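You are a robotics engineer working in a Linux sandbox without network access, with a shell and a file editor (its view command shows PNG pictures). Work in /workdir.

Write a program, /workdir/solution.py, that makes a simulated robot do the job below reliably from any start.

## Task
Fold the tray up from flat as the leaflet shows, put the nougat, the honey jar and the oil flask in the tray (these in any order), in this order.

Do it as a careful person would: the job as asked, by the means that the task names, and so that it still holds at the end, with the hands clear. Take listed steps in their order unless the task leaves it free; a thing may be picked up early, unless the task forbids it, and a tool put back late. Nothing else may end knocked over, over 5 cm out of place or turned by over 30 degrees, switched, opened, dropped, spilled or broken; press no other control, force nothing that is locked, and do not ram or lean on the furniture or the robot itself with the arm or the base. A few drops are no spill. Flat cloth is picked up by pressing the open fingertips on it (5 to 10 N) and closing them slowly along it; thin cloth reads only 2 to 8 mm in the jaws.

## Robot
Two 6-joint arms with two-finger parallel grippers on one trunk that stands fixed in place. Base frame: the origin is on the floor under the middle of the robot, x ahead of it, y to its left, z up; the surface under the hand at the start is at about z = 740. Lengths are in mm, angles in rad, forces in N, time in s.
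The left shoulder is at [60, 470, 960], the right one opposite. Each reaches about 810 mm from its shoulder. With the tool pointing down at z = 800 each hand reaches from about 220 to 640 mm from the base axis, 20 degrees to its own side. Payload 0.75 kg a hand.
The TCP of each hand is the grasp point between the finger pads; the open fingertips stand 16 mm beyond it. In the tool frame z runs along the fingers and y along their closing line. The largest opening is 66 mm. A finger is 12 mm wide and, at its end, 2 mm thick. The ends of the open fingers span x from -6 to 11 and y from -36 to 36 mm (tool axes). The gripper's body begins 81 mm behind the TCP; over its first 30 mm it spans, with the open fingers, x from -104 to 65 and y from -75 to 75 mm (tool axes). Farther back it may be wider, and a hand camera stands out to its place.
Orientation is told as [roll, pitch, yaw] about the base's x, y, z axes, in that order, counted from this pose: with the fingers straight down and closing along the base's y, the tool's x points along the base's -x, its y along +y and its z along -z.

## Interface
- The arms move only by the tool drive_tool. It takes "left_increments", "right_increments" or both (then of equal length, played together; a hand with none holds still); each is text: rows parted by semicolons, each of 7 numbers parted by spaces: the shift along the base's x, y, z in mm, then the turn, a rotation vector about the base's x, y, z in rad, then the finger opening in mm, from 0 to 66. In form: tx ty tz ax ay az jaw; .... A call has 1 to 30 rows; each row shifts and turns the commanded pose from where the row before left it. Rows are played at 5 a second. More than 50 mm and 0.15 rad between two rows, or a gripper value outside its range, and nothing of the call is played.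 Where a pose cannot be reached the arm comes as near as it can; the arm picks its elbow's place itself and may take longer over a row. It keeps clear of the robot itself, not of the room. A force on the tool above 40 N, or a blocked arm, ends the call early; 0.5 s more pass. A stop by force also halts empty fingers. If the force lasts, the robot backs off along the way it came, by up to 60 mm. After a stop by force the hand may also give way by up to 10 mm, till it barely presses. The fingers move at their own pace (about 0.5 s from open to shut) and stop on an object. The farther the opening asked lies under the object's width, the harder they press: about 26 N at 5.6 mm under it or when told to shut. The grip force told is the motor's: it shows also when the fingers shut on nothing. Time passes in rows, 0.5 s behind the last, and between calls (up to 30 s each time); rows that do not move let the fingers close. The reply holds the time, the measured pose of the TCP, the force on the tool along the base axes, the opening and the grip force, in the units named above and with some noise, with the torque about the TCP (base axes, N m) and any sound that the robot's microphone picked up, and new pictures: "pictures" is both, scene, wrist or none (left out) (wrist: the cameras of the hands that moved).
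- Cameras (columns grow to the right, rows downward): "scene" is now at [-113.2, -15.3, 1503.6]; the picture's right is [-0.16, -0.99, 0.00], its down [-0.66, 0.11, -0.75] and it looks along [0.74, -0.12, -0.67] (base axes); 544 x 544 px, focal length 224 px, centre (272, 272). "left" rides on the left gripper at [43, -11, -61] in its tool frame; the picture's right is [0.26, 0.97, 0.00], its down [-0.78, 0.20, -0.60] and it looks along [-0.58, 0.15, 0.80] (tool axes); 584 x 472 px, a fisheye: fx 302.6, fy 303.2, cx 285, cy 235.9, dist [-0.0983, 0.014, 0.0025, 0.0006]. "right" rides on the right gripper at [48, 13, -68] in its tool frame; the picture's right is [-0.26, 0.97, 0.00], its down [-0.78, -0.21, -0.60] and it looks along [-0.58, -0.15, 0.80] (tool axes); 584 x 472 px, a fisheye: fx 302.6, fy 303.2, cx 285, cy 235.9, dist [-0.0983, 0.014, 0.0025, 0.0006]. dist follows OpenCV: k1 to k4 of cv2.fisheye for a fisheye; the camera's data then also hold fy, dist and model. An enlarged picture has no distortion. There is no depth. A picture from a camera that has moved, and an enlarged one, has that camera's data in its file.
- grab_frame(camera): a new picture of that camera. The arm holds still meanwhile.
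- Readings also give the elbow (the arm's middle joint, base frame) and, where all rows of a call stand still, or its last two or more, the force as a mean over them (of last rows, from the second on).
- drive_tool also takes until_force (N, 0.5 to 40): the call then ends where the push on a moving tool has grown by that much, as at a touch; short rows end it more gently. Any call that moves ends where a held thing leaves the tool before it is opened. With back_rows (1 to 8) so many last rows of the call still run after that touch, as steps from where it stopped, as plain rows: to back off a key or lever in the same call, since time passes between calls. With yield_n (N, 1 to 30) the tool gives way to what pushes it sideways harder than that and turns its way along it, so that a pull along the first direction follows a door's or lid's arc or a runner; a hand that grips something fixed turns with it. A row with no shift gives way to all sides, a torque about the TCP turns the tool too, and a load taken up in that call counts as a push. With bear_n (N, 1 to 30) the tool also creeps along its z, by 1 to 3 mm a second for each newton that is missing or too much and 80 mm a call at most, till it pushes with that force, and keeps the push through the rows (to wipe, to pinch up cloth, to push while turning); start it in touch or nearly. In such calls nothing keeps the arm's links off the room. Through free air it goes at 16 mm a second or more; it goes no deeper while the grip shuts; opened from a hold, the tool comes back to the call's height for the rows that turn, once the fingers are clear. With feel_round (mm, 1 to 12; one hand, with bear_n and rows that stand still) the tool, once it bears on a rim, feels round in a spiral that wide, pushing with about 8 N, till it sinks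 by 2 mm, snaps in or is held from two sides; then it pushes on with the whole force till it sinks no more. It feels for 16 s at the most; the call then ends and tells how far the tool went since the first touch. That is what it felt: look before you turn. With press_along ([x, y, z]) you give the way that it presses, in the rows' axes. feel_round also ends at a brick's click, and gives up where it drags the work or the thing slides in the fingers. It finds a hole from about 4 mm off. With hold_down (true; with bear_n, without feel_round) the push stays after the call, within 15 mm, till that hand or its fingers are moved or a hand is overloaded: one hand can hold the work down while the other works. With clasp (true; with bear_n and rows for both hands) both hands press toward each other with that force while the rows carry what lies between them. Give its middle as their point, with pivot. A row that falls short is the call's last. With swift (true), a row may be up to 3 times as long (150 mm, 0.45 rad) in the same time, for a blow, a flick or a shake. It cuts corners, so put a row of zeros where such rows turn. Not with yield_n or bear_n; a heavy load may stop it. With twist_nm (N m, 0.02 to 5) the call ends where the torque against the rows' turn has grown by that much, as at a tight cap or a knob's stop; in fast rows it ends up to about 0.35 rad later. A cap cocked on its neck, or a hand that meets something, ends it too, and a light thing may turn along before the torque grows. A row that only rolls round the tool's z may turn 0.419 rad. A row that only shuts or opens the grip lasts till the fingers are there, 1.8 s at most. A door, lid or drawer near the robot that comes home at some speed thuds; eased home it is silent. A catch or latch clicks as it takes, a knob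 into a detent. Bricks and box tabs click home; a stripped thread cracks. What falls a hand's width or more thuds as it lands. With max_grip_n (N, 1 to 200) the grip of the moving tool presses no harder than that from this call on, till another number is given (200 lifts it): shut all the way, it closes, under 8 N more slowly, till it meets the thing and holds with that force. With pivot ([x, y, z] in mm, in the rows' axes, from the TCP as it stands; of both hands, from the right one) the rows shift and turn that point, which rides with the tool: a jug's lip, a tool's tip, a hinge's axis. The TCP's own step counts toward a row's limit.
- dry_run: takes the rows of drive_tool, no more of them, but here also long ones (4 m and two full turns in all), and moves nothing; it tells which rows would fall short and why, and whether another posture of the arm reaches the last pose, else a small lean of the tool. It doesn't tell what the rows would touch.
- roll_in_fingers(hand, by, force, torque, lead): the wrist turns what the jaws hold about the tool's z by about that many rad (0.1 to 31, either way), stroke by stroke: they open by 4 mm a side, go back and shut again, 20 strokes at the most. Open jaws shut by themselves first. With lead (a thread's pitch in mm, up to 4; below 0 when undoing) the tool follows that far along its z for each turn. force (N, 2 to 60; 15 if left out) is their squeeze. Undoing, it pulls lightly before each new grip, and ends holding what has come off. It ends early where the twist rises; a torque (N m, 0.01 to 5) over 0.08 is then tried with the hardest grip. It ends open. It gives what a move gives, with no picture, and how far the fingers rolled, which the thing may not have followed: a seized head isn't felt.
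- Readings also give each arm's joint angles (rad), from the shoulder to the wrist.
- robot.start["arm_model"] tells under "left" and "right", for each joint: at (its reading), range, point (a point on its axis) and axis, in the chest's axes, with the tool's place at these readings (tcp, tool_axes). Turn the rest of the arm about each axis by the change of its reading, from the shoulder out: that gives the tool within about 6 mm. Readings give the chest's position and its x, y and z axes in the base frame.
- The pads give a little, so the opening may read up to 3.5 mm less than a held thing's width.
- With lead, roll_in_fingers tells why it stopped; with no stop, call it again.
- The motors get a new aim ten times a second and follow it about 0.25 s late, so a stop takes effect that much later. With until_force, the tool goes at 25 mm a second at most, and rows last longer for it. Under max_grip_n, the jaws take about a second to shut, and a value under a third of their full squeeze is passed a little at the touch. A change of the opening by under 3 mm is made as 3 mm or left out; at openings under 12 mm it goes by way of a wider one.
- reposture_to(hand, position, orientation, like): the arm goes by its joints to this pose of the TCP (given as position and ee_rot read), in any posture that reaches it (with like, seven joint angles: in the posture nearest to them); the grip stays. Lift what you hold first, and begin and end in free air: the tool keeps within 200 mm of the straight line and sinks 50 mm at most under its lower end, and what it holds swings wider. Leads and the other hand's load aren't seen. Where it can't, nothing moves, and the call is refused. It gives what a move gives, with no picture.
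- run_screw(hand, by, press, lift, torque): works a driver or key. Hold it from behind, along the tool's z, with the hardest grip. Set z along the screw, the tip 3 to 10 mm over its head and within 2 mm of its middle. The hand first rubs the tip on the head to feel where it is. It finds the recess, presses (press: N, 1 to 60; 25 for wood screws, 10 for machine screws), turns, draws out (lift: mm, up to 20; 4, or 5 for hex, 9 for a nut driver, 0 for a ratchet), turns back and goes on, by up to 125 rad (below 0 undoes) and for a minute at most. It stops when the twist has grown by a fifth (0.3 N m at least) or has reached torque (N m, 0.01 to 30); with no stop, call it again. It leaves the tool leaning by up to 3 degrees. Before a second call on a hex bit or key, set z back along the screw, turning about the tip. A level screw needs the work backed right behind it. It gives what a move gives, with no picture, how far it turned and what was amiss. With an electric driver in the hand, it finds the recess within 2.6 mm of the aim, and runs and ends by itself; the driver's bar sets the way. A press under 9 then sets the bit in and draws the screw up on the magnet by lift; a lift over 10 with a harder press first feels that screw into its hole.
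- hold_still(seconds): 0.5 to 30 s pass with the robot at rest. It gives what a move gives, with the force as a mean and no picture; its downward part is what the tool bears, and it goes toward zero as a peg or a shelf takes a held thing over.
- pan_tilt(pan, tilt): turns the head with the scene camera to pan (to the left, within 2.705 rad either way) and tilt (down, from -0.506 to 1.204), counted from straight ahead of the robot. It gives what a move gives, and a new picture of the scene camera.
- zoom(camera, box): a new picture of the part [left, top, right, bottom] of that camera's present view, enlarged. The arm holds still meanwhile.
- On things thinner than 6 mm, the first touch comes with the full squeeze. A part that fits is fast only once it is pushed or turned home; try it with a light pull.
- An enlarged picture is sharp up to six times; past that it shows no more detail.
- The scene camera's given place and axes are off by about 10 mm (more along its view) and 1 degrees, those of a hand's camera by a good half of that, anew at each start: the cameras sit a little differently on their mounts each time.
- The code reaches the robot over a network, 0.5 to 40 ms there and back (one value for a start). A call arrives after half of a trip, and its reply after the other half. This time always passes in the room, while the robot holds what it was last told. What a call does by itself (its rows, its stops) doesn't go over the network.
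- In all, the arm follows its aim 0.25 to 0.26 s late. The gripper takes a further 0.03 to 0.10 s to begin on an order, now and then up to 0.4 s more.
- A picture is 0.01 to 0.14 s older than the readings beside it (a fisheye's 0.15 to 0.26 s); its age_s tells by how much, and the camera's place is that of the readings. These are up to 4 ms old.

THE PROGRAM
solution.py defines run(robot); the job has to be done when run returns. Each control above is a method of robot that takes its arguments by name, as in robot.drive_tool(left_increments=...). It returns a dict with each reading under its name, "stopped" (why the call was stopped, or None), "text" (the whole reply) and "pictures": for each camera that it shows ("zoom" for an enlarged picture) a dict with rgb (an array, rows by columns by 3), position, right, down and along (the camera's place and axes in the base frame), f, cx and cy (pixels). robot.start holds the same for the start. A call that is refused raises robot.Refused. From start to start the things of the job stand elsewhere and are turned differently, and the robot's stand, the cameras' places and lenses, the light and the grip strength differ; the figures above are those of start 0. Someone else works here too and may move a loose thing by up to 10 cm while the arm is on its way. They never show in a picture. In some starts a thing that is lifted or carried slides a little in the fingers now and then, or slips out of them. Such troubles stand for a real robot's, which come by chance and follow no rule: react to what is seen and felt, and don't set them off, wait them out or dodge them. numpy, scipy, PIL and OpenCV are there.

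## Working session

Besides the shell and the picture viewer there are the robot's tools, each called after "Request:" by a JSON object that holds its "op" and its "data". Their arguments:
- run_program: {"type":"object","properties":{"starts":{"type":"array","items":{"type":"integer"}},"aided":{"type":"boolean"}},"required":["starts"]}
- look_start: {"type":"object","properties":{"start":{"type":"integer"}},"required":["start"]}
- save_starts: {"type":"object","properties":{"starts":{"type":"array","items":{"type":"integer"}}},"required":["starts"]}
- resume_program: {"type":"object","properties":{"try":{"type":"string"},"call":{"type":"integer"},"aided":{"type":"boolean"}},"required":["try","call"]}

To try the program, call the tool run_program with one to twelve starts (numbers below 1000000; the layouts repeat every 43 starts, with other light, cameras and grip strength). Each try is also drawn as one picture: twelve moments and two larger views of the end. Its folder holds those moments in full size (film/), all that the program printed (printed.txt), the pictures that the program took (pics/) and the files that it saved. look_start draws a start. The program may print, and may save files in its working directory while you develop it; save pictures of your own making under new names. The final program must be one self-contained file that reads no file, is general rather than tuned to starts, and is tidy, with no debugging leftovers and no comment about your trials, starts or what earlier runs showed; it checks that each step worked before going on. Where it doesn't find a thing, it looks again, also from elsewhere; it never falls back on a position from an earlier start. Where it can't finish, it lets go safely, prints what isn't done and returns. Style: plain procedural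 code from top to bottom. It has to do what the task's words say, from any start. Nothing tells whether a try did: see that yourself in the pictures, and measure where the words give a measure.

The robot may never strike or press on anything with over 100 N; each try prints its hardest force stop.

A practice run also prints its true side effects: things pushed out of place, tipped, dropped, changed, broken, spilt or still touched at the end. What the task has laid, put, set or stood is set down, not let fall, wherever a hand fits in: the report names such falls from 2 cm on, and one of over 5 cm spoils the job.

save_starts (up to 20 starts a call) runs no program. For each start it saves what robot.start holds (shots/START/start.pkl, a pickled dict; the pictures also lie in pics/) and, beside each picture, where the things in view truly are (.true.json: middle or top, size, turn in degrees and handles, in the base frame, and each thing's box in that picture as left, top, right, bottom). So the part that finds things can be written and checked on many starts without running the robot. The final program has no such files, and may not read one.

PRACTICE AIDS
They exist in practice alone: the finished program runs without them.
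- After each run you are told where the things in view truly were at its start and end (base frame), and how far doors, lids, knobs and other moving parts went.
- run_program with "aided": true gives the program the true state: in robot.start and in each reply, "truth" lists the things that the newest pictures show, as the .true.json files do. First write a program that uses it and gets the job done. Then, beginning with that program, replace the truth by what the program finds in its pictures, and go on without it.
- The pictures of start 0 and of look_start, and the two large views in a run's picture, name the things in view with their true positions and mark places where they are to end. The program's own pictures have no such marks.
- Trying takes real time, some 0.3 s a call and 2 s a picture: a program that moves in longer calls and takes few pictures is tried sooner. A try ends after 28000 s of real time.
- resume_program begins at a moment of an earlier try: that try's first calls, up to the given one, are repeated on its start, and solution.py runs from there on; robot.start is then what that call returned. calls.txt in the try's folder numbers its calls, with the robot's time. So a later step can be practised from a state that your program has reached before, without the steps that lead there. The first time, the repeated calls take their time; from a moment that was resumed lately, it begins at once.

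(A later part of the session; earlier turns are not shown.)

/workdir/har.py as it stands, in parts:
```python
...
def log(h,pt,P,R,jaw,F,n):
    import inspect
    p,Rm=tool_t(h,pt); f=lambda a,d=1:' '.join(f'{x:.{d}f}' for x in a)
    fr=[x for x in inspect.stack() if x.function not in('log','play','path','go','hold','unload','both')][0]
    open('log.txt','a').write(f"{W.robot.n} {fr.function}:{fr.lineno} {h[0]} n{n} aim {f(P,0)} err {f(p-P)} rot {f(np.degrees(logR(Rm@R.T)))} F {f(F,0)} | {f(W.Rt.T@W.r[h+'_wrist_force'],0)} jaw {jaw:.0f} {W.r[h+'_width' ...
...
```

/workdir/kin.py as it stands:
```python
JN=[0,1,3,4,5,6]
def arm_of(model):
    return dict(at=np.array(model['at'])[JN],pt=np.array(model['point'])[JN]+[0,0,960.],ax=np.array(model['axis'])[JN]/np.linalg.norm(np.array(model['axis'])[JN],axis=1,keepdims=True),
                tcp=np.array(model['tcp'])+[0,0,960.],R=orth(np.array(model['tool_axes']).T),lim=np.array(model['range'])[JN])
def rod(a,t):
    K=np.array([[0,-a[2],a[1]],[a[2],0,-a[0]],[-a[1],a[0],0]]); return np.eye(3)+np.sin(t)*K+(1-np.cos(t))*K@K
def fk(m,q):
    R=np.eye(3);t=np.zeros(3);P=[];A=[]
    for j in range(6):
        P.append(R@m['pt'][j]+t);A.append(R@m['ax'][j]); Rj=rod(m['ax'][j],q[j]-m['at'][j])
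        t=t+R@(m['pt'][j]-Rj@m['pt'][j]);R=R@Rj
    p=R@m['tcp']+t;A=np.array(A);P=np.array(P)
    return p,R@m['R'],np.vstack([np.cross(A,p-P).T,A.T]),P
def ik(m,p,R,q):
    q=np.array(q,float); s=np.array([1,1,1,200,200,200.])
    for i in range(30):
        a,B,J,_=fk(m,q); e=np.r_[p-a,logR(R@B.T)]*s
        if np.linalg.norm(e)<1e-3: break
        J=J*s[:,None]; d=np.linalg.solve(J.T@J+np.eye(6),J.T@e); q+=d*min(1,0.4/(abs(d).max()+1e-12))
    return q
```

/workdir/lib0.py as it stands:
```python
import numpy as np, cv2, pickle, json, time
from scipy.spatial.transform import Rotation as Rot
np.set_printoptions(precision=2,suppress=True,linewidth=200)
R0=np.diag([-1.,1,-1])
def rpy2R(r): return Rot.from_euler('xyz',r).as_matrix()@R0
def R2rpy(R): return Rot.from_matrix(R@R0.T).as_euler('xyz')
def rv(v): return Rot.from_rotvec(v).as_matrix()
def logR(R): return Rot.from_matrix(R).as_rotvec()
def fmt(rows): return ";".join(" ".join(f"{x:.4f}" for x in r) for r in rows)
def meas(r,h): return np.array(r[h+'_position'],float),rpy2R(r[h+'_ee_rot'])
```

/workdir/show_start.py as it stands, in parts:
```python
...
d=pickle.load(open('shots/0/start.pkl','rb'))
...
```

```bash
mkdir -p /workdir/src /workdir/old && cd /workdir && mv lib0.py vis0.py kin.py card.py har.py steps.py t[1-8].py show_start.py old/ && cat > src/a_geometry.py <<'E'
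"""Fold a roll-end card tray from its flat blank and stand the nougat, the honey jar and the oil flask in it.

Lengths are in mm. The tray's frame has u along its length (to the robot's left), v across it (toward the robot)
and z up from the table. One running estimate holds the arms' joint offsets, the cameras' mounts, the tray's place
and the angles of its twelve creases; every look at the tray's outline refines it.
"""
from types import SimpleNamespace

import cv2
import numpy as np
from scipy.spatial.transform import Rotation

LEFT, RIGHT = "left", "right"
HANDS = (LEFT, RIGHT)
SIDE = {LEFT: 1, RIGHT: -1}
OTHER = {LEFT: RIGHT, RIGHT: LEFT}
TABLE_Z = 740.0
TABLE = (np.array([0, 0, TABLE_Z]), np.eye(3))
DOWN = np.diag([-1.0, 1.0, -1.0])
OPEN = 66.0
TIP = np.array([2.5, 0.0, 16.0])
CORNER = np.array([7.65, 0.0, 16.0])

S = SimpleNamespace()


class Trouble(Exception):
    """A step did not work and could not be put right."""


# ---------------------------------------------------------------- geometry

def spin(vector):
    angle = np.linalg.norm(vector)
    x, y, z = np.asarray(vector, float) / (angle + 1e-12)
    k = np.array([[0, -z, y], [z, 0, -x], [-y, x, 0]])
    return np.eye(3) + np.sin(angle) * k + (1 - np.cos(angle)) * k @ k


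def spin_of(matrix):
    return Rotation.from_matrix(matrix).as_rotvec()


def about(axis, degrees):
    return spin(np.eye(3)[axis] * np.radians(degrees))


def orthonormal(matrix):
    u, _, v = np.linalg.svd(matrix)
    return u @ v


def unit(vector):
    vector = np.asarray(vector, float)
    return vector / (np.linalg.norm(vector, axis=-1, keepdims=True) + 1e-9)


def project(picture, points, place, axes):
    q = (np.asarray(points, float) - place) @ axes
    if picture.get("model") == "fisheye":
        r = np.hypot(q[..., 0], q[..., 1]) + 1e-9
        angle = np.minimum(np.arctan2(r, q[..., 2]), 2.0)
        scale = angle * np.polyval([*picture["dist"][::-1], 1], angle ** 2) / r
    else:
        scale = 1 / np.maximum(q[..., 2], 1e-3)
    return np.stack([picture["cx"] + picture["f"] * scale * q[..., 0],
                     picture["cy"] + picture.get("fy", picture["f"]) * scale * q[..., 1]], -1)


def sample(image, pixels):
    pixels = np.asarray(pixels, np.float32)
    return cv2.remap(image, pixels[..., 0], pixels[..., 1], cv2.INTER_LINEAR, borderMode=cv2.BORDER_CONSTANT)


def stated_camera(picture):
    axes = np.array([picture["right"], picture["down"], picture["along"]], float).T
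    return np.array(picture["position"], float), orthonormal(axes)


# ---------------------------------------------------------------- the arms' kinematics

JOINTS = [0, 1, 3, 4, 5, 6]


def arm_model(hand):
    told, chest = S.reply["arm_model"][hand], np.array([0, 0, 960.0])
    return SimpleNamespace(at=np.array(told["at"])[JOINTS], points=np.array(told["point"])[JOINTS] + chest,
                           axes=unit(np.array(told["axis"])[JOINTS]), limits=np.array(told["range"])[JOINTS],
                           tcp=np.array(told["tcp"]) + chest, tool=orthonormal(np.array(told["tool_axes"]).T))


def forward(hand, q):
    """The tool's place, its axes and its Jacobian at the joint angles q."""
    arm = S.arm[hand]
    turn, shift, points, axes = np.eye(3), np.zeros(3), [], []
    for point, axis, angle in zip(arm.points, arm.axes, q - arm.at):
        points.append(turn @ point + shift)
        axes.append(turn @ axis)
        step = spin(axis * angle)
        shift, turn = shift + turn @ (point - step @ point), turn @ step
    place = turn @ arm.tcp + shift
    return place, turn @ arm.tool, np.vstack([np.cross(axes, place - np.array(points)).T, np.transpose(axes)])


def inverse(hand, place, axes, q):
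    weight = np.array([1, 1, 1, 200, 200, 200.0])
    for _ in range(30):
        p, r, jacobian = forward(hand, q)
        error = np.r_[place - p, spin_of(axes @ r.T)] * weight
        if np.linalg.norm(error) < 0.01:
            break
        jacobian = jacobian * weight[:, None]
        step = np.linalg.solve(jacobian.T @ jacobian + np.eye(6), jacobian.T @ error)
        q = q + step * min(1, 0.4 / (abs(step).max() + 1e-12))
    return q


def read_pose(hand):
    turn = Rotation.from_euler("xyz", S.reply[hand + "_ee_rot"]).as_matrix()
    return np.array(S.reply[hand + "_position"], float), turn @ DOWN


def read_joints(hand):
    return inverse(hand, *read_pose(hand), np.array(S.reply[hand + "_joint angles"])[JOINTS])


E
cat > src/b_estimate.py <<'E'
# ---------------------------------------------------------------- the card

CARD = 3.0
HALF_LENGTH, HALF_WIDTH, WALL_HEIGHT, EAR_ROOT = 118.2, 66.5, 53.2, 114.9
WALL = {1: 0, -1: 1}
EAR = {(1, 1): 2, (1, -1): 3, (-1, 1): 4, (-1, -1): 5}
END = {1: 6, -1: 9}
BASE = 12


def blank_panels():
    """For each panel its outline in the flat, its parent, a point on its crease and the crease's axis."""
    panels = []
    for side in WALL:
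        outline = [(-EAR_ROOT, 66.5), (EAR_ROOT, 66.5), (EAR_ROOT, 119.7), (-EAR_ROOT, 119.7)]
        panels.append((np.array(outline) * [1, side], BASE, (0, HALF_WIDTH * side, 1.5), (side, 0, 0)))
    for end, side in EAR:
        outline = [(EAR_ROOT, 69.3), (173, 69.3), (176.5, 73), (176.5, 101), (152, 114.5), (EAR_ROOT, 117.5)]
        panels.append((np.array(outline) * [end, side], WALL[side], (EAR_ROOT * end, 0, 1.5), (0, -end, 0)))
    for end, first in END.items():
        strips = ((HALF_LENGTH, 171.4, 68, 68), (171.4, 178.1, 64, 64), (178.1, 229, 63.8, 61))
        for (near, far, a, b), parent in zip(strips, (BASE, first, first + 1)):
            outline = [(near, -a), (far, -b), (far, b), (near, a)]
            panels.append((np.array(outline) * [end, 1], parent, (near * end, 0, 1.5), (0, -end, 0)))
    corners = np.array([(-1, -1), (1, -1), (1, 1), (-1, 1)]) * [HALF_LENGTH, HALF_WIDTH]
    return panels + [(corners, BASE, (0, 0, 0), (0, 0, 0))]


def rim_points(panels):
    """Points along all panels' edges: their panel, their place in the flat and their outward normal."""
    owners, points, normals = [], [], []
    for index, (outline, *_) in enumerate(panels):
        for a, b in zip(outline, np.roll(outline, -1, 0)):
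            normal = unit([a[1] - b[1], b[0] - a[0], 0])
            normal *= np.sign(normal[:2] @ (a - outline.mean(0)))
            count = max(1, int(np.linalg.norm(b - a) / 5))
            for p in a + np.outer(np.arange(count) + 0.5, b - a) / count:
                if not (abs(p[0]) > 228.9 and 20 < abs(p[1]) < 50):
                    owners.append(index)
                    points.append([*p, 0])
                    normals.append(normal)
    return np.array(owners), np.array(points), np.array(normals)


PANELS = blank_panels()
RIM = rim_points(PANELS)


def panel_frames(angles):
    turns, shifts = np.tile(np.eye(3), (13, 1, 1)), np.zeros((13, 3))
    for index, (_, parent, crease, axis) in enumerate(PANELS[:BASE]):
        fold = spin(np.radians(angles[index]) * np.array(axis))
        turns[index] = turns[parent] @ fold
        shifts[index] = shifts[parent] + turns[parent] @ (crease - fold @ crease)
    return turns, shifts


def folded(frames, owners, points):
    return np.einsum("nij,nj->ni", frames[0][owners], points) + frames[1][owners]


def card_mask(picture, place, axes, angles, scale=2):
    """Where a camera at this pose in the tray's frame would see the card's faces."""
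    mask = np.zeros(np.array(picture["rgb"].shape[:2]) * scale, np.uint8)
    share = np.linspace(0, 1, 10, endpoint=False)[None, :, None]
    for (outline, *_), turn, shift in zip(PANELS, *panel_frames(angles)):
        flat = (outline[:, None] * (1 - share) + np.roll(outline, -1, 0)[:, None] * share).reshape(-1, 2)
        face = CARD * ((place - shift) @ turn[:, 2] > CARD / 2)
        pixels = project(picture, np.c_[flat, np.full(len(flat), face)] @ turn.T + shift, place, axes)
        cv2.fillPoly(mask, [np.round(((np.clip(pixels, -3000, 3000) + 0.5) * scale - 0.5) * 8).astype(np.int32)],
                     1, shift=3)
    return mask


def silhouette(picture, place, axes, angles):
    """The rim points that should show against the table: panel, place in the flat, pixel, outward normal."""
    frames = panel_frames(angles)
    owners, points, normals = RIM
    faces = ((place - frames[1]) * frames[0][:, :, 2]).sum(1) > CARD / 2
    points = points + np.outer(faces[owners], [0, 0, CARD])
    pixels, along, beyond = (project(picture, folded(frames, owners, points + step), place, axes)
                             for step in (0, np.cross(normals, [0, 0, 1.0]), normals))
    outward = unit((along - pixels)[:, ::-1] * [-1, 1])
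    outward *= np.sign(((beyond - pixels) * outward).sum(1))[:, None]
    probes = pixels[:, None] + outward[:, None] * np.array([-4, -2, 2, 5, 9])[:, None]
    covered = sample(card_mask(picture, place, axes, angles), probes * 2 + 0.5)
    keep = (covered == [1, 1, 0, 0, 0]).all(1) & (pixels > 4).all(1)
    keep &= (pixels < np.array(picture["rgb"].shape[1::-1]) - 4).all(1)
    return owners[keep], points[keep], pixels[keep], outward[keep]


def card_edges(image, pixels, outward, reach):
    """How far along each normal pale card gives way to brown wood, and whether it does."""
    steps = np.arange(-reach - 4, reach + 4.1, 0.5)
    colours = sample(image, pixels[:, None] + outward[:, None] * steps[:, None])
    inside, outside = colours[:, :-16], colours[:, 16:]
    fall = colours[:, 6:-10, 2] - colours[:, 10:-6, 2]
    fits = (outside[..., 0] > 1.45 * outside[..., 2]) & (outside[..., 0] > 25)
    fits &= (inside[..., 2] > 0.6 * inside[..., 0]) & (inside[..., 2] > 1.6 * outside[..., 2])
    rows, best = np.arange(len(pixels)), (fall * fits).argmax(1)
    found = ((fall * fits)[rows, best] > 12) & (best > 0) & (best < fall.shape[1] - 1)
    before, peak, after = (fall[rows, np.clip(best + k, 0, fall.shape[1] - 1)] for k in (-1, 0, 1))
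    fine = np.clip((before - after) / np.minimum(before - 2 * peak + after, -1e-3) / 2, -1, 1)
    return steps[8:-8][best] + fine / 2, found


def fit_card(picture, place, axes, angles, spread):
    """Refine the camera's pose in the tray's frame and the creases' angles on the card's outline.

    Gives their 18 corrections, these corrections' covariance and the panels of the edge points that agree.
    """
    image = cv2.GaussianBlur(picture["rgb"].astype(np.float32), (0, 0), 0.8)
    nudges = np.diag([0.1] * 3 + [1e-3] * 3 + [0.1] * 12)
    prior, change, reach = np.linalg.inv(spread), np.zeros(18), None

    def across(c):
        seen = project(picture, folded(panel_frames(angles + c[6:]), owners, points),
                       place + c[:3], spin(c[3:6]) @ axes)
        return ((seen - pixels) * outward).sum(1)

    for _ in range(12):
        owners, points, pixels, outward = silhouette(picture, place + change[:3], spin(change[3:6]) @ axes,
                                                     angles + change[6:])
        if len(owners) < 10:
            break
        slopes = np.stack([across(change + nudge) / nudge.sum() for nudge in nudges], 1)
        doubt = 3 * np.sqrt(((slopes @ spread) * slopes).sum(1)) + 3
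        last = reach == 3
        reach = max(3, int(min(doubt.max(), 48) if reach is None else reach * 0.65))
        offsets, found = card_edges(image, pixels, outward, reach)
        found &= abs(offsets) < doubt + 3
        width, start = max(0.7, reach / 4), change
        for _ in range(4):
            misses = slopes @ (change - start) - offsets
            weights = found / (1 + (misses / width) ** 2) / (2 * width) ** 2
            posterior = np.linalg.inv(prior + slopes.T @ (slopes * weights[:, None]))
            change = change - posterior @ (slopes.T @ (weights * misses) + prior @ change)
        if last:
            return change, posterior, owners[found & (abs(misses) < 1.5)]
    return np.zeros(18), spread, np.zeros(0, int)


# ---------------------------------------------------------------- the running estimate

OFFSETS = {LEFT: slice(0, 6), RIGHT: slice(12, 18)}
MOUNT = {LEFT: slice(6, 12), RIGHT: slice(18, 24), "scene": slice(24, 30)}
TRAY, ANGLES = slice(30, 33), slice(33, 45)


def start_estimate():
    arm = [0.02, 0.015, 0.015, 0.05, 0.04, 0.05] + [8.0] * 3 + [0.01] * 3
    S.x = np.zeros(45)
    S.cov = np.diag(np.square(arm + arm + [10.0] * 3 + [0.02] * 3 + [20, 20, 0.1] + [0.1] * 12))
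    S.mount = {}
    for hand in HANDS:
        (place, axes), (tcp, tool) = stated_camera(S.reply["pictures"][hand]), read_pose(hand)
        S.mount[hand] = (tool.T @ (place - tcp), tool.T @ axes)


def assume(indices, values, doubt):
    """Forget what is known of these entries of the estimate and take these values for them."""
    indices = np.arange(len(S.x))[indices]
    S.x[indices] = values
    S.cov[indices], S.cov[:, indices] = 0, 0
    S.cov[indices, indices] = np.square(doubt)


def crease(index):
    return ANGLES.start + index


def tray_may_have_moved(shift=3.0, turn=0.02):
    S.cov[TRAY, TRAY] += np.diag([shift, shift, turn]) ** 2


def tray_frame(x=None):
    along, left, yaw = (S.x if x is None else x)[TRAY]
    return np.array([along, left, TABLE_Z]), spin([0, 0, yaw])


def camera_pose(picture, x=None):
    x = S.x if x is None else x
    name = picture["camera"]
    mount = x[MOUNT[name]]
    if name == "scene":
        place, axes = stated_camera(picture)
        return place + mount[:3], spin(mount[3:]) @ axes
    tcp, tool, _ = forward(name, picture["joints"] + x[OFFSETS[name]])
    lens = TIP + spin(mount[3:]) @ (S.mount[name][0] + mount[:3] - TIP)
    return tcp + tool @ lens, tool @ spin(mount[3:]) @ S.mount[name][1]


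def camera_over_tray(picture, x=None):
    (place, axes), (origin, turn) = camera_pose(picture, x), tray_frame(x)
    return turn.T @ (place - origin), turn.T @ axes


def learn_from(picture):
    """Update the estimate from the card's outline; gives the panels of the edge points that agree."""
    place, axes = camera_over_tray(picture)
    slopes = np.zeros((18, len(S.x)))
    slopes[6:, ANGLES] = np.eye(12)
    for index, nudge in enumerate(np.eye(len(S.x))[:ANGLES.start] * 1e-4):
        p, a = camera_over_tray(picture, S.x + nudge)
        slopes[:6, index] = np.r_[p - place, spin_of(a @ axes.T)] / 1e-4
    spread = slopes @ S.cov @ slopes.T + np.diag(np.square([0.5] * 3 + [0.003] * 3 + [0.1] * 12))
    change, posterior, agreeing = fit_card(picture, place, axes, S.x[ANGLES], spread)
    if len(agreeing) >= 20:
        gain = S.cov @ slopes.T @ np.linalg.inv(spread)
        S.x, S.cov = S.x + gain @ change, S.cov - gain @ (spread - posterior) @ gain.T
    return agreeing


def fingertip_outline():
    """Points on the open fingertips' outline in the tool's frame, their tangents and a point inside each finger."""
    rows = []
    for side in (1, -1):
        inner = np.array([-2.65, side * 33.5, 16])
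        for start, tangent, lengths in ((inner, [-0.31, side * 0.08, -1], np.arange(2, 26, 2.0)),
                                        (inner, [1.0, 0, 0], np.arange(1.5, 9, 0.8)),
                                        (inner + [10.3, side * 1.8, 0], [0.2, side * 0.46, -1], np.arange(2, 26, 2.0))):
            rows += [(start + length * np.array(tangent), tangent, [2.5, side * 36, 4]) for length in lengths]
    return np.array(rows).transpose(1, 0, 2)


def learn_mount(picture):
    """Find a hand camera's place on its gripper from the dark open fingertips against the card."""
    hand = picture["camera"]
    place, axes = S.mount[hand]
    points, tangents, inside = fingertip_outline()
    image = cv2.GaussianBlur(np.log(picture["rgb"][..., 0].astype(np.float32) + 10), (0, 0), 0.7)
    pixels = project(picture, points, place, axes)
    outward = unit((project(picture, points + tangents / 2, place, axes) - pixels)[:, ::-1] * [-1, 1])
    outward *= np.sign(((pixels - project(picture, inside, place, axes)) * outward).sum(1))[:, None]
    grid = np.stack(np.meshgrid(*[np.arange(-21, 21.1, 1.4)] * 3), -1).reshape(-1, 3)
    tried = project(picture, points[None, ::2] - grid[:, None], place, axes)
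    contrast = sample(image, tried + 2.5 * outward[::2]) - sample(image, tried - 2.5 * outward[::2])
    shift = grid[np.clip(contrast, -0.3, 0.5).sum(1).argmax()]
    for reach in (5, 3, 2):
        pixels, steps = project(picture, points, place + shift, axes), np.arange(-reach - 1, reach + 1.1, 0.25)
        light = np.exp(sample(image, pixels[:, None] + outward[:, None] * steps[:, None]))
        rise = light[:, 8:] - light[:, :-8]
        offsets = steps[4:-4][rise.argmax(1)]
        found = (rise.max(1) > 10) & (abs(offsets) < reach)
        slopes = np.stack([((project(picture, points, place + shift + nudge, axes) - pixels) * outward).sum(1) / 0.1
                           for nudge in np.eye(3) * 0.1], 1)
        change = np.zeros(3)
        for _ in range(4):
            weights = found / (1 + (slopes @ change - offsets) ** 2)
            change = np.linalg.solve(slopes.T @ (slopes * weights[:, None]) + np.eye(3), slopes.T @ (weights * offsets))
        shift = shift + change
    if (found & (abs(slopes @ change - offsets) < 1)).sum() < 30:
        return False
    assume(np.arange(3) + MOUNT[hand].start, shift + MOUNT_BIAS, 0.6)
    return True


MOUNT_BIAS = np.array([0.0, 0.0, 0.0])

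E
cat > tl.py <<'E'
import glob,json,pickle,sys,time
exec(''.join(open(f).read() for f in sorted(glob.glob('src/[a-y]_*.py'))))
np.set_printoptions(precision=2,suppress=True,linewidth=200)
def load(f):
    c=json.load(open(f+'.json')); c['rgb']=cv2.imread(f+'.png')[...,::-1].copy(); return c
def things(s):
    T={}
    for c in ['scene','left','right']:
        for t in json.load(open(f'shots/{s}/pics/000_{c}.true.json'))['things']: T[t['name']]=t
    return T
def boot(s):
    S.reply=pickle.load(open(f'shots/{s}/start.pkl','rb')); S.arm={h:arm_model(h) for h in HANDS}; start_estimate()
E
cat > t1.py <<'E'
exec(open('tl.py').read())
for s in(14,6,28):
    boot(s); d=pickle.load(open(f'runs/029_start{s}/calib.pkl','rb'))
    fs=sorted(f[:-4] for f in glob.glob(f'runs/029_start{s}/pics/*.png') if ('left' in f or 'right' in f) and '000' not in f)
    assume(TRAY,[*d['o'][:2],np.arctan2(d['Rt'][1,0],d['Rt'][0,0])],[15,15,.03])
    for f,h in zip(fs,HANDS):
        c=load(f); c['camera']=h; print(learn_mount(c),S.mount[h][0]+S.x[MOUNT[h]][:3],d['cam'][h][0])
    C=[]
    for f,e in zip(fs[2:],d['D']):
        c=load(f); c['camera']=e['h']; c['joints']=e['q']; C.append(c)
    order=[i+k for i in(19,17,10,8,12,3,4,13,18,15,16,14,11,9,0,1,2,5,6,7) for k in(0,20)]
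    def tip(c):
        p,R,_=forward(c['camera'],c['joints']+S.x[OFFSETS[c['camera']]]); o,T=tray_frame(); return T.T@(p+R@TIP-o),T.T@R
    hist=[]; t0=time.time()
    for n,i in enumerate(order):
        a=learn_from(C[i]); 
        if n in(3,7,11,15,23,39): hist.append((n,[tip(c) for c in C]))
        print(len(a),end=' ')
    print('t',(time.time()-t0)/40)
    for n,H in hist[:-1]:
        e=np.array([np.r_[a[0]-b[0],np.degrees(spin_of(a[1]@b[1].T))] for a,b in zip(H,hist[-1][1])]); print(n+1,'rms',np.sqrt((e**2).mean(0)),'max',abs(e).max(0))
    for h in HANDS: print(S.x[OFFSETS[h]]*1000,S.mount[h][0]+S.x[MOUNT[h]][:3]-d['cam'][h][0],S.x[MOUNT[h]][3:]*1000)
    print(S.x[TRAY]-[*d['o'][:2],np.arctan2(d['Rt'][1,0],d['Rt'][0,0])])
E
python3 t1.py
```

```text
True [ 43.87 -12.67 -66.85] [ 43.93 -12.62 -66.86]
True [ 48.26  13.95 -69.99] [ 48.24  13.95 -69.83]
79 91 120 139 102 119 97 107 115 123 91 96 92 99 115 119 117 123 129 135 106 119 62 73 56 71 107 121 58 59 37 43 40 46 60 74 44 57 47 63 t 0.039027231931686404
4 rms [0.81 1.05 0.62 0.17 0.24 0.19] max [2.17 2.65 1.33 0.43 0.59 0.51]
8 rms [0.33 0.36 0.47 0.13 0.1  0.08] max [1.09 1.86 1.23 0.23 0.34 0.38]
12 rms [0.13 0.21 0.35 0.05 0.05 0.04] max [0.43 0.41 0.63 0.09 0.1  0.11]
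16 rms [0.11 0.26 0.28 0.03 0.04 0.04] max [0.24 0.41 0.51 0.07 0.08 0.07]
24 rms [0.07 0.22 0.34 0.02 0.01 0.01] max [0.15 0.37 0.59 0.06 0.04 0.04]
[ -6.99  -2.33   2.2   42.05   2.48 -44.28] [-0.25  0.13  0.66] [-1.09 -3.89  1.6 ]
[-18.6   -1.69   1.65  37.63  41.29 -13.74] [-0.26  0.04  0.05] [-15.91  -4.63  -0.64]
[-4.12 -1.93 -0.02]
True [ 47.66 -11.98 -69.9 ] [ 47.72 -11.96 -69.87]
True [ 55.88  15.84 -73.56] [ 55.92  15.83 -73.55]
86 123 139 150 112 138 99 123 124 130 105 117 100 121 118 133 121 144 129 160 112 164 84 97 62 84 108 133 56 80 43 55 44 57 67 92 52 81 52 85 t 0.040320193767547606
4 rms [0.84 1.32 0.97 0.29 0.16 0.13] max [1.93 2.88 1.46 0.54 0.52 0.49]
8 rms [0.4  0.37 0.63 0.17 0.09 0.08] max [1.01 2.06 1.26 0.25 0.36 0.4 ]
12 rms [0.29 0.27 0.58 0.1  0.06 0.06] max [0.65 1.06 0.87 0.16 0.21 0.25]
16 rms [0.21 0.29 0.38 0.06 0.04 0.03] max [0.42 0.52 0.55 0.1  0.1  0.13]
24 rms [0.06 0.23 0.43 0.02 0.01 0.02] max [0.15 0.35 0.51 0.05 0.04 0.03]
[-2.44 -4.43  8.42 -1.53  3.63 36.2 ] [-0.2   0.27  0.48] [-5.61  3.52 -1.63]
[-21.19  -3.23   3.13  69.05   4.69  -5.08] [-0.31 -0.22  0.47] [ 0.75 -5.08 -0.03]
[-1.88  2.75  0.01]
True [ 47.49 -18.32 -73.62] [ 47.48 -18.31 -73.6 ]
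True [ 59.23  12.37 -75.58] [ 59.27  12.42 -75.53]
124 128 148 152 111 141 109 130 111 131 94 126 107 122 121 139 121 151 153 152 142 161 82 105 71 86 119 136 59 82 56 64 39 62 85 96 73 83 76 84 t 0.04173492193222046
4 rms [0.75 0.68 1.27 0.18 0.15 0.12] max [1.82 1.42 1.89 0.26 0.48 0.42]
8 rms [0.46 0.51 0.61 0.09 0.1  0.09] max [1.03 1.11 1.07 0.21 0.26 0.25]
12 rms [0.25 0.4  0.51 0.05 0.07 0.06] max [0.55 0.54 0.76 0.12 0.14 0.13]
16 rms [0.19 0.43 0.42 0.03 0.06 0.03] max [0.37 0.63 0.57 0.09 0.1  0.09]
24 rms [0.08 0.38 0.4  0.03 0.01 0.02] max [0.23 0.5  0.53 0.07 0.04 0.04]
[ -9.53   2.23  -9.07  47.98 -12.51 -74.2 ] [-0.11  0.5   0.83] [-4.38  0.46  2.65]
[-20.34  -4.36   3.22  47.83  -6.13 -17.93] [-0.59 -0.25  0.58] [ 2.08 -8.73 -0.5 ]
[ 3.13 -1.49  0.  ]
```

```bash
cd /workdir; ls; ls src old runs | head -80; cat src/a_geometry.py
```

```text
exp.py
lg.sh
mk.sh
mont.py
old
pics
runs
shots
solution.py
src
start0
summ.py
t1.py
tl.py
tmp
old:
card.py
har.py
kin.py
lib0.py
show_start.py
steps.py
t1.py
t2.py
t3.py
t4.py
t5.py
t6.py
t7.py
t8.py
vis0.py

runs:
003_start0
004_start0
005_start0
006_start0
007_start0
008_start0
009_start0
010_start0
010_start1
011_start0
012_start0
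013_start0
014_start0
015_start0
016_start0
017_start0
018_start0
019_start0
020_start0
021_start0
022_start0
023_start0
024_start0
025_start0
026_start0
027_start14
028_start14
029_start14
029_start28
029_start6

src:
a_geometry.py
b_estimate.py
"""Fold a roll-end card tray from its flat blank and stand the nougat, the honey jar and the oil flask in it.

Lengths are in mm. The tray's frame has u along its length (to the robot's left), v across it (toward the robot)
and z up from the table. One running estimate holds the arms' joint offsets, the cameras' mounts, the tray's place
and the angles of its twelve creases; every look at the tray's outline refines it.
"""
from types import SimpleNamespace

import cv2
import numpy as np
from scipy.spatial.transform import Rotation

LEFT, RIGHT = "left", "right"
HANDS = (LEFT, RIGHT)
SIDE = {LEFT: 1, RIGHT: -1}
OTHER = {LEFT: RIGHT, RIGHT: LEFT}
TABLE_Z = 740.0
TABLE = (np.array([0, 0, TABLE_Z]), np.eye(3))
DOWN = np.diag([-1.0, 1.0, -1.0])
OPEN = 66.0
TIP = np.array([2.5, 0.0, 16.0])
CORNER = np.array([7.65, 0.0, 16.0])

S = SimpleNamespace()


class Trouble(Exception):
    """A step did not work and could not be put right."""


# ---------------------------------------------------------------- geometry

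def spin(vector):
    angle = np.linalg.norm(vector)
    x, y, z = np.asarray(vector, float) / (angle + 1e-12)
    k = np.array([[0, -z, y], [z, 0, -x], [-y, x, 0]])
    return np.eye(3) + np.sin(angle) * k + (1 - np.cos(angle)) * k @ k


def spin_of(matrix):
    return Rotation.from_matrix(matrix).as_rotvec()


def about(axis, degrees):
    return spin(np.eye(3)[axis] * np.radians(degrees))


def orthonormal(matrix):
    u, _, v = np.linalg.svd(matrix)
    return u @ v


def unit(vector):
    vector = np.asarray(vector, float)
    return vector / (np.linalg.norm(vector, axis=-1, keepdims=True) + 1e-9)


def project(picture, points, place, axes):
    q = (np.asarray(points, float) - place) @ axes
    if picture.get("model") == "fisheye":
        r = np.hypot(q[..., 0], q[..., 1]) + 1e-9
        angle = np.minimum(np.arctan2(r, q[..., 2]), 2.0)
        scale = angle * np.polyval([*picture["dist"][::-1], 1], angle ** 2) / r
    else:
        scale = 1 / np.maximum(q[..., 2], 1e-3)
    return np.stack([picture["cx"] + picture["f"] * scale * q[..., 0],
                     picture["cy"] + picture.get("fy", picture["f"]) * scale * q[..., 1]], -1)


def sample(image, pixels):
    pixels = np.asarray(pixels, np.float32)
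    return cv2.remap(image, pixels[..., 0], pixels[..., 1], cv2.INTER_LINEAR, borderMode=cv2.BORDER_CONSTANT)


def stated_camera(picture):
    axes = np.array([picture["right"], picture["down"], picture["along"]], float).T
    return np.array(picture["position"], float), orthonormal(axes)


# ---------------------------------------------------------------- the arms' kinematics

JOINTS = [0, 1, 3, 4, 5, 6]


def arm_model(hand):
    told, chest = S.reply["arm_model"][hand], np.array([0, 0, 960.0])
    return SimpleNamespace(at=np.array(told["at"])[JOINTS], points=np.array(told["point"])[JOINTS] + chest,
                           axes=unit(np.array(told["axis"])[JOINTS]), limits=np.array(told["range"])[JOINTS],
                           tcp=np.array(told["tcp"]) + chest, tool=orthonormal(np.array(told["tool_axes"]).T))


def forward(hand, q):
    """The tool's place, its axes and its Jacobian at the joint angles q."""
    arm = S.arm[hand]
    turn, shift, points, axes = np.eye(3), np.zeros(3), [], []
    for point, axis, angle in zip(arm.points, arm.axes, q - arm.at):
        points.append(turn @ point + shift)
        axes.append(turn @ axis)
        step = spin(axis * angle)
        shift, turn = shift + turn @ (point - step @ point), turn @ step
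    place = turn @ arm.tcp + shift
    return place, turn @ arm.tool, np.vstack([np.cross(axes, place - np.array(points)).T, np.transpose(axes)])


def inverse(hand, place, axes, q):
    weight = np.array([1, 1, 1, 200, 200, 200.0])
    for _ in range(30):
        p, r, jacobian = forward(hand, q)
        error = np.r_[place - p, spin_of(axes @ r.T)] * weight
        if np.linalg.norm(error) < 0.01:
            break
        jacobian = jacobian * weight[:, None]
        step = np.linalg.solve(jacobian.T @ jacobian + np.eye(6), jacobian.T @ error)
        q = q + step * min(1, 0.4 / (abs(step).max() + 1e-12))
    return q


def read_pose(hand):
    turn = Rotation.from_euler("xyz", S.reply[hand + "_ee_rot"]).as_matrix()
    return np.array(S.reply[hand + "_position"], float), turn @ DOWN


def read_joints(hand):
    return inverse(hand, *read_pose(hand), np.array(S.reply[hand + "_joint angles"])[JOINTS])
```

```bash
cd /workdir; cat src/b_estimate.py
```

```text
# ---------------------------------------------------------------- the card

CARD = 3.0
HALF_LENGTH, HALF_WIDTH, WALL_HEIGHT, EAR_ROOT = 118.2, 66.5, 53.2, 114.9
WALL = {1: 0, -1: 1}
EAR = {(1, 1): 2, (1, -1): 3, (-1, 1): 4, (-1, -1): 5}
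END = {1: 6, -1: 9}
BASE = 12


def blank_panels():
    """For each panel its outline in the flat, its parent, a point on its crease and the crease's axis."""
    panels = []
    for side in WALL:
        outline = [(-EAR_ROOT, 66.5), (EAR_ROOT, 66.5), (EAR_ROOT, 119.7), (-EAR_ROOT, 119.7)]
        panels.append((np.array(outline) * [1, side], BASE, (0, HALF_WIDTH * side, 1.5), (side, 0, 0)))
    for end, side in EAR:
        outline = [(EAR_ROOT, 69.3), (173, 69.3), (176.5, 73), (176.5, 101), (152, 114.5), (EAR_ROOT, 117.5)]
        panels.append((np.array(outline) * [end, side], WALL[side], (EAR_ROOT * end, 0, 1.5), (0, -end, 0)))
    for end, first in END.items():
        strips = ((HALF_LENGTH, 171.4, 68, 68), (171.4, 178.1, 64, 64), (178.1, 229, 63.8, 61))
        for (near, far, a, b), parent in zip(strips, (BASE, first, first + 1)):
            outline = [(near, -a), (far, -b), (far, b), (near, a)]
            panels.append((np.array(outline) * [end, 1], parent, (near * end, 0, 1.5), (0, -end, 0)))
    corners = np.array([(-1, -1), (1, -1), (1, 1), (-1, 1)]) * [HALF_LENGTH, HALF_WIDTH]
    return panels + [(corners, BASE, (0, 0, 0), (0, 0, 0))]


def rim_points(panels):
    """Points along all panels' edges: their panel, their place in the flat and their outward normal."""
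    owners, points, normals = [], [], []
    for index, (outline, *_) in enumerate(panels):
        for a, b in zip(outline, np.roll(outline, -1, 0)):
            normal = unit([a[1] - b[1], b[0] - a[0], 0])
            normal *= np.sign(normal[:2] @ (a - outline.mean(0)))
            count = max(1, int(np.linalg.norm(b - a) / 5))
            for p in a + np.outer(np.arange(count) + 0.5, b - a) / count:
                if not (abs(p[0]) > 228.9 and 20 < abs(p[1]) < 50):
                    owners.append(index)
                    points.append([*p, 0])
                    normals.append(normal)
    return np.array(owners), np.array(points), np.array(normals)


PANELS = blank_panels()
RIM = rim_points(PANELS)


def panel_frames(angles):
    turns, shifts = np.tile(np.eye(3), (13, 1, 1)), np.zeros((13, 3))
    for index, (_, parent, crease, axis) in enumerate(PANELS[:BASE]):
        fold = spin(np.radians(angles[index]) * np.array(axis))
        turns[index] = turns[parent] @ fold
        shifts[index] = shifts[parent] + turns[parent] @ (crease - fold @ crease)
    return turns, shifts


def folded(frames, owners, points):
    return np.einsum("nij,nj->ni", frames[0][owners], points) + frames[1][owners]


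def card_mask(picture, place, axes, angles, scale=2):
    """Where a camera at this pose in the tray's frame would see the card's faces."""
    mask = np.zeros(np.array(picture["rgb"].shape[:2]) * scale, np.uint8)
    share = np.linspace(0, 1, 10, endpoint=False)[None, :, None]
    for (outline, *_), turn, shift in zip(PANELS, *panel_frames(angles)):
        flat = (outline[:, None] * (1 - share) + np.roll(outline, -1, 0)[:, None] * share).reshape(-1, 2)
        face = CARD * ((place - shift) @ turn[:, 2] > CARD / 2)
        pixels = project(picture, np.c_[flat, np.full(len(flat), face)] @ turn.T + shift, place, axes)
        cv2.fillPoly(mask, [np.round(((np.clip(pixels, -3000, 3000) + 0.5) * scale - 0.5) * 8).astype(np.int32)],
                     1, shift=3)
    return mask


def silhouette(picture, place, axes, angles):
    """The rim points that should show against the table: panel, place in the flat, pixel, outward normal."""
    frames = panel_frames(angles)
    owners, points, normals = RIM
    faces = ((place - frames[1]) * frames[0][:, :, 2]).sum(1) > CARD / 2
    points = points + np.outer(faces[owners], [0, 0, CARD])
    pixels, along, beyond = (project(picture, folded(frames, owners, points + step), place, axes)
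                             for step in (0, np.cross(normals, [0, 0, 1.0]), normals))
    outward = unit((along - pixels)[:, ::-1] * [-1, 1])
    outward *= np.sign(((beyond - pixels) * outward).sum(1))[:, None]
    probes = pixels[:, None] + outward[:, None] * np.array([-4, -2, 2, 5, 9])[:, None]
    covered = sample(card_mask(picture, place, axes, angles), probes * 2 + 0.5)
    keep = (covered == [1, 1, 0, 0, 0]).all(1) & (pixels > 4).all(1)
    keep &= (pixels < np.array(picture["rgb"].shape[1::-1]) - 4).all(1)
    return owners[keep], points[keep], pixels[keep], outward[keep]


def card_edges(image, pixels, outward, reach):
    """How far along each normal pale card gives way to brown wood, and whether it does."""
    steps = np.arange(-reach - 4, reach + 4.1, 0.5)
    colours = sample(image, pixels[:, None] + outward[:, None] * steps[:, None])
    inside, outside = colours[:, :-16], colours[:, 16:]
    fall = colours[:, 6:-10, 2] - colours[:, 10:-6, 2]
    fits = (outside[..., 0] > 1.45 * outside[..., 2]) & (outside[..., 0] > 25)
    fits &= (inside[..., 2] > 0.6 * inside[..., 0]) & (inside[..., 2] > 1.6 * outside[..., 2])
    rows, best = np.arange(len(pixels)), (fall * fits).argmax(1)
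    found = ((fall * fits)[rows, best] > 12) & (best > 0) & (best < fall.shape[1] - 1)
    before, peak, after = (fall[rows, np.clip(best + k, 0, fall.shape[1] - 1)] for k in (-1, 0, 1))
    fine = np.clip((before - after) / np.minimum(before - 2 * peak + after, -1e-3) / 2, -1, 1)
    return steps[8:-8][best] + fine / 2, found


def fit_card(picture, place, axes, angles, spread):
    """Refine the camera's pose in the tray's frame and the creases' angles on the card's outline.

    Gives their 18 corrections, these corrections' covariance and the panels of the edge points that agree.
    """
    image = cv2.GaussianBlur(picture["rgb"].astype(np.float32), (0, 0), 0.8)
    nudges = np.diag([0.1] * 3 + [1e-3] * 3 + [0.1] * 12)
    prior, change, reach = np.linalg.inv(spread), np.zeros(18), None

    def across(c):
        seen = project(picture, folded(panel_frames(angles + c[6:]), owners, points),
                       place + c[:3], spin(c[3:6]) @ axes)
        return ((seen - pixels) * outward).sum(1)

    for _ in range(12):
        owners, points, pixels, outward = silhouette(picture, place + change[:3], spin(change[3:6]) @ axes,
                                                     angles + change[6:])
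        if len(owners) < 10:
            break
        slopes = np.stack([across(change + nudge) / nudge.sum() for nudge in nudges], 1)
        doubt = 3 * np.sqrt(((slopes @ spread) * slopes).sum(1)) + 3
        last = reach == 3
        reach = max(3, int(min(doubt.max(), 48) if reach is None else reach * 0.65))
        offsets, found = card_edges(image, pixels, outward, reach)
        found &= abs(offsets) < doubt + 3
        width, start = max(0.7, reach / 4), change
        for _ in range(4):
            misses = slopes @ (change - start) - offsets
            weights = found / (1 + (misses / width) ** 2) / (2 * width) ** 2
            posterior = np.linalg.inv(prior + slopes.T @ (slopes * weights[:, None]))
            change = change - posterior @ (slopes.T @ (weights * misses) + prior @ change)
        if last:
            return change, posterior, owners[found & (abs(misses) < 1.5)]
    return np.zeros(18), spread, np.zeros(0, int)


# ---------------------------------------------------------------- the running estimate

OFFSETS = {LEFT: slice(0, 6), RIGHT: slice(12, 18)}
MOUNT = {LEFT: slice(6, 12), RIGHT: slice(18, 24), "scene": slice(24, 30)}
TRAY, ANGLES = slice(30, 33), slice(33, 45)


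def start_estimate():
    arm = [0.02, 0.015, 0.015, 0.05, 0.04, 0.05] + [8.0] * 3 + [0.01] * 3
    S.x = np.zeros(45)
    S.cov = np.diag(np.square(arm + arm + [10.0] * 3 + [0.02] * 3 + [20, 20, 0.1] + [0.1] * 12))
    S.mount = {}
    for hand in HANDS:
        (place, axes), (tcp, tool) = stated_camera(S.reply["pictures"][hand]), read_pose(hand)
        S.mount[hand] = (tool.T @ (place - tcp), tool.T @ axes)


def assume(indices, values, doubt):
    """Forget what is known of these entries of the estimate and take these values for them."""
    indices = np.arange(len(S.x))[indices]
    S.x[indices] = values
    S.cov[indices], S.cov[:, indices] = 0, 0
    S.cov[indices, indices] = np.square(doubt)


def crease(index):
    return ANGLES.start + index


def tray_may_have_moved(shift=3.0, turn=0.02):
    S.cov[TRAY, TRAY] += np.diag([shift, shift, turn]) ** 2


def tray_frame(x=None):
    along, left, yaw = (S.x if x is None else x)[TRAY]
    return np.array([along, left, TABLE_Z]), spin([0, 0, yaw])


def camera_pose(picture, x=None):
    x = S.x if x is None else x
    name = picture["camera"]
    mount = x[MOUNT[name]]
    if name == "scene":
        place, axes = stated_camera(picture)
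        return place + mount[:3], spin(mount[3:]) @ axes
    tcp, tool, _ = forward(name, picture["joints"] + x[OFFSETS[name]])
    lens = TIP + spin(mount[3:]) @ (S.mount[name][0] + mount[:3] - TIP)
    return tcp + tool @ lens, tool @ spin(mount[3:]) @ S.mount[name][1]


def camera_over_tray(picture, x=None):
    (place, axes), (origin, turn) = camera_pose(picture, x), tray_frame(x)
    return turn.T @ (place - origin), turn.T @ axes


def learn_from(picture):
    """Update the estimate from the card's outline; gives the panels of the edge points that agree."""
    place, axes = camera_over_tray(picture)
    slopes = np.zeros((18, len(S.x)))
    slopes[6:, ANGLES] = np.eye(12)
    for index, nudge in enumerate(np.eye(len(S.x))[:ANGLES.start] * 1e-4):
        p, a = camera_over_tray(picture, S.x + nudge)
        slopes[:6, index] = np.r_[p - place, spin_of(a @ axes.T)] / 1e-4
    spread = slopes @ S.cov @ slopes.T + np.diag(np.square([0.5] * 3 + [0.003] * 3 + [0.1] * 12))
    change, posterior, agreeing = fit_card(picture, place, axes, S.x[ANGLES], spread)
    if len(agreeing) >= 20:
        gain = S.cov @ slopes.T @ np.linalg.inv(spread)
        S.x, S.cov = S.x + gain @ change, S.cov - gain @ (spread - posterior) @ gain.T
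    return agreeing


def fingertip_outline():
    """Points on the open fingertips' outline in the tool's frame, their tangents and a point inside each finger."""
    rows = []
    for side in (1, -1):
        inner = np.array([-2.65, side * 33.5, 16])
        for start, tangent, lengths in ((inner, [-0.31, side * 0.08, -1], np.arange(2, 26, 2.0)),
                                        (inner, [1.0, 0, 0], np.arange(1.5, 9, 0.8)),
                                        (inner + [10.3, side * 1.8, 0], [0.2, side * 0.46, -1], np.arange(2, 26, 2.0))):
            rows += [(start + length * np.array(tangent), tangent, [2.5, side * 36, 4]) for length in lengths]
    return np.array(rows).transpose(1, 0, 2)


def learn_mount(picture):
    """Find a hand camera's place on its gripper from the dark open fingertips against the card."""
    hand = picture["camera"]
    place, axes = S.mount[hand]
    points, tangents, inside = fingertip_outline()
    image = cv2.GaussianBlur(np.log(picture["rgb"][..., 0].astype(np.float32) + 10), (0, 0), 0.7)
    pixels = project(picture, points, place, axes)
    outward = unit((project(picture, points + tangents / 2, place, axes) - pixels)[:, ::-1] * [-1, 1])
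    outward *= np.sign(((pixels - project(picture, inside, place, axes)) * outward).sum(1))[:, None]
    grid = np.stack(np.meshgrid(*[np.arange(-21, 21.1, 1.4)] * 3), -1).reshape(-1, 3)
    tried = project(picture, points[None, ::2] - grid[:, None], place, axes)
    contrast = sample(image, tried + 2.5 * outward[::2]) - sample(image, tried - 2.5 * outward[::2])
    shift = grid[np.clip(contrast, -0.3, 0.5).sum(1).argmax()]
    for reach in (5, 3, 2):
        pixels, steps = project(picture, points, place + shift, axes), np.arange(-reach - 1, reach + 1.1, 0.25)
        light = np.exp(sample(image, pixels[:, None] + outward[:, None] * steps[:, None]))
        rise = light[:, 8:] - light[:, :-8]
        offsets = steps[4:-4][rise.argmax(1)]
        found = (rise.max(1) > 10) & (abs(offsets) < reach)
        slopes = np.stack([((project(picture, points, place + shift + nudge, axes) - pixels) * outward).sum(1) / 0.1
                           for nudge in np.eye(3) * 0.1], 1)
        change = np.zeros(3)
        for _ in range(4):
            weights = found / (1 + (slopes @ change - offsets) ** 2)
            change = np.linalg.solve(slopes.T @ (slopes * weights[:, None]) + np.eye(3), slopes.T @ (weights * offsets))
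        shift = shift + change
    if (found & (abs(slopes @ change - offsets) < 1)).sum() < 30:
        return False
    assume(np.arange(3) + MOUNT[hand].start, shift + MOUNT_BIAS, 0.6)
    return True


MOUNT_BIAS = np.array([0.0, 0.0, 0.0])
```

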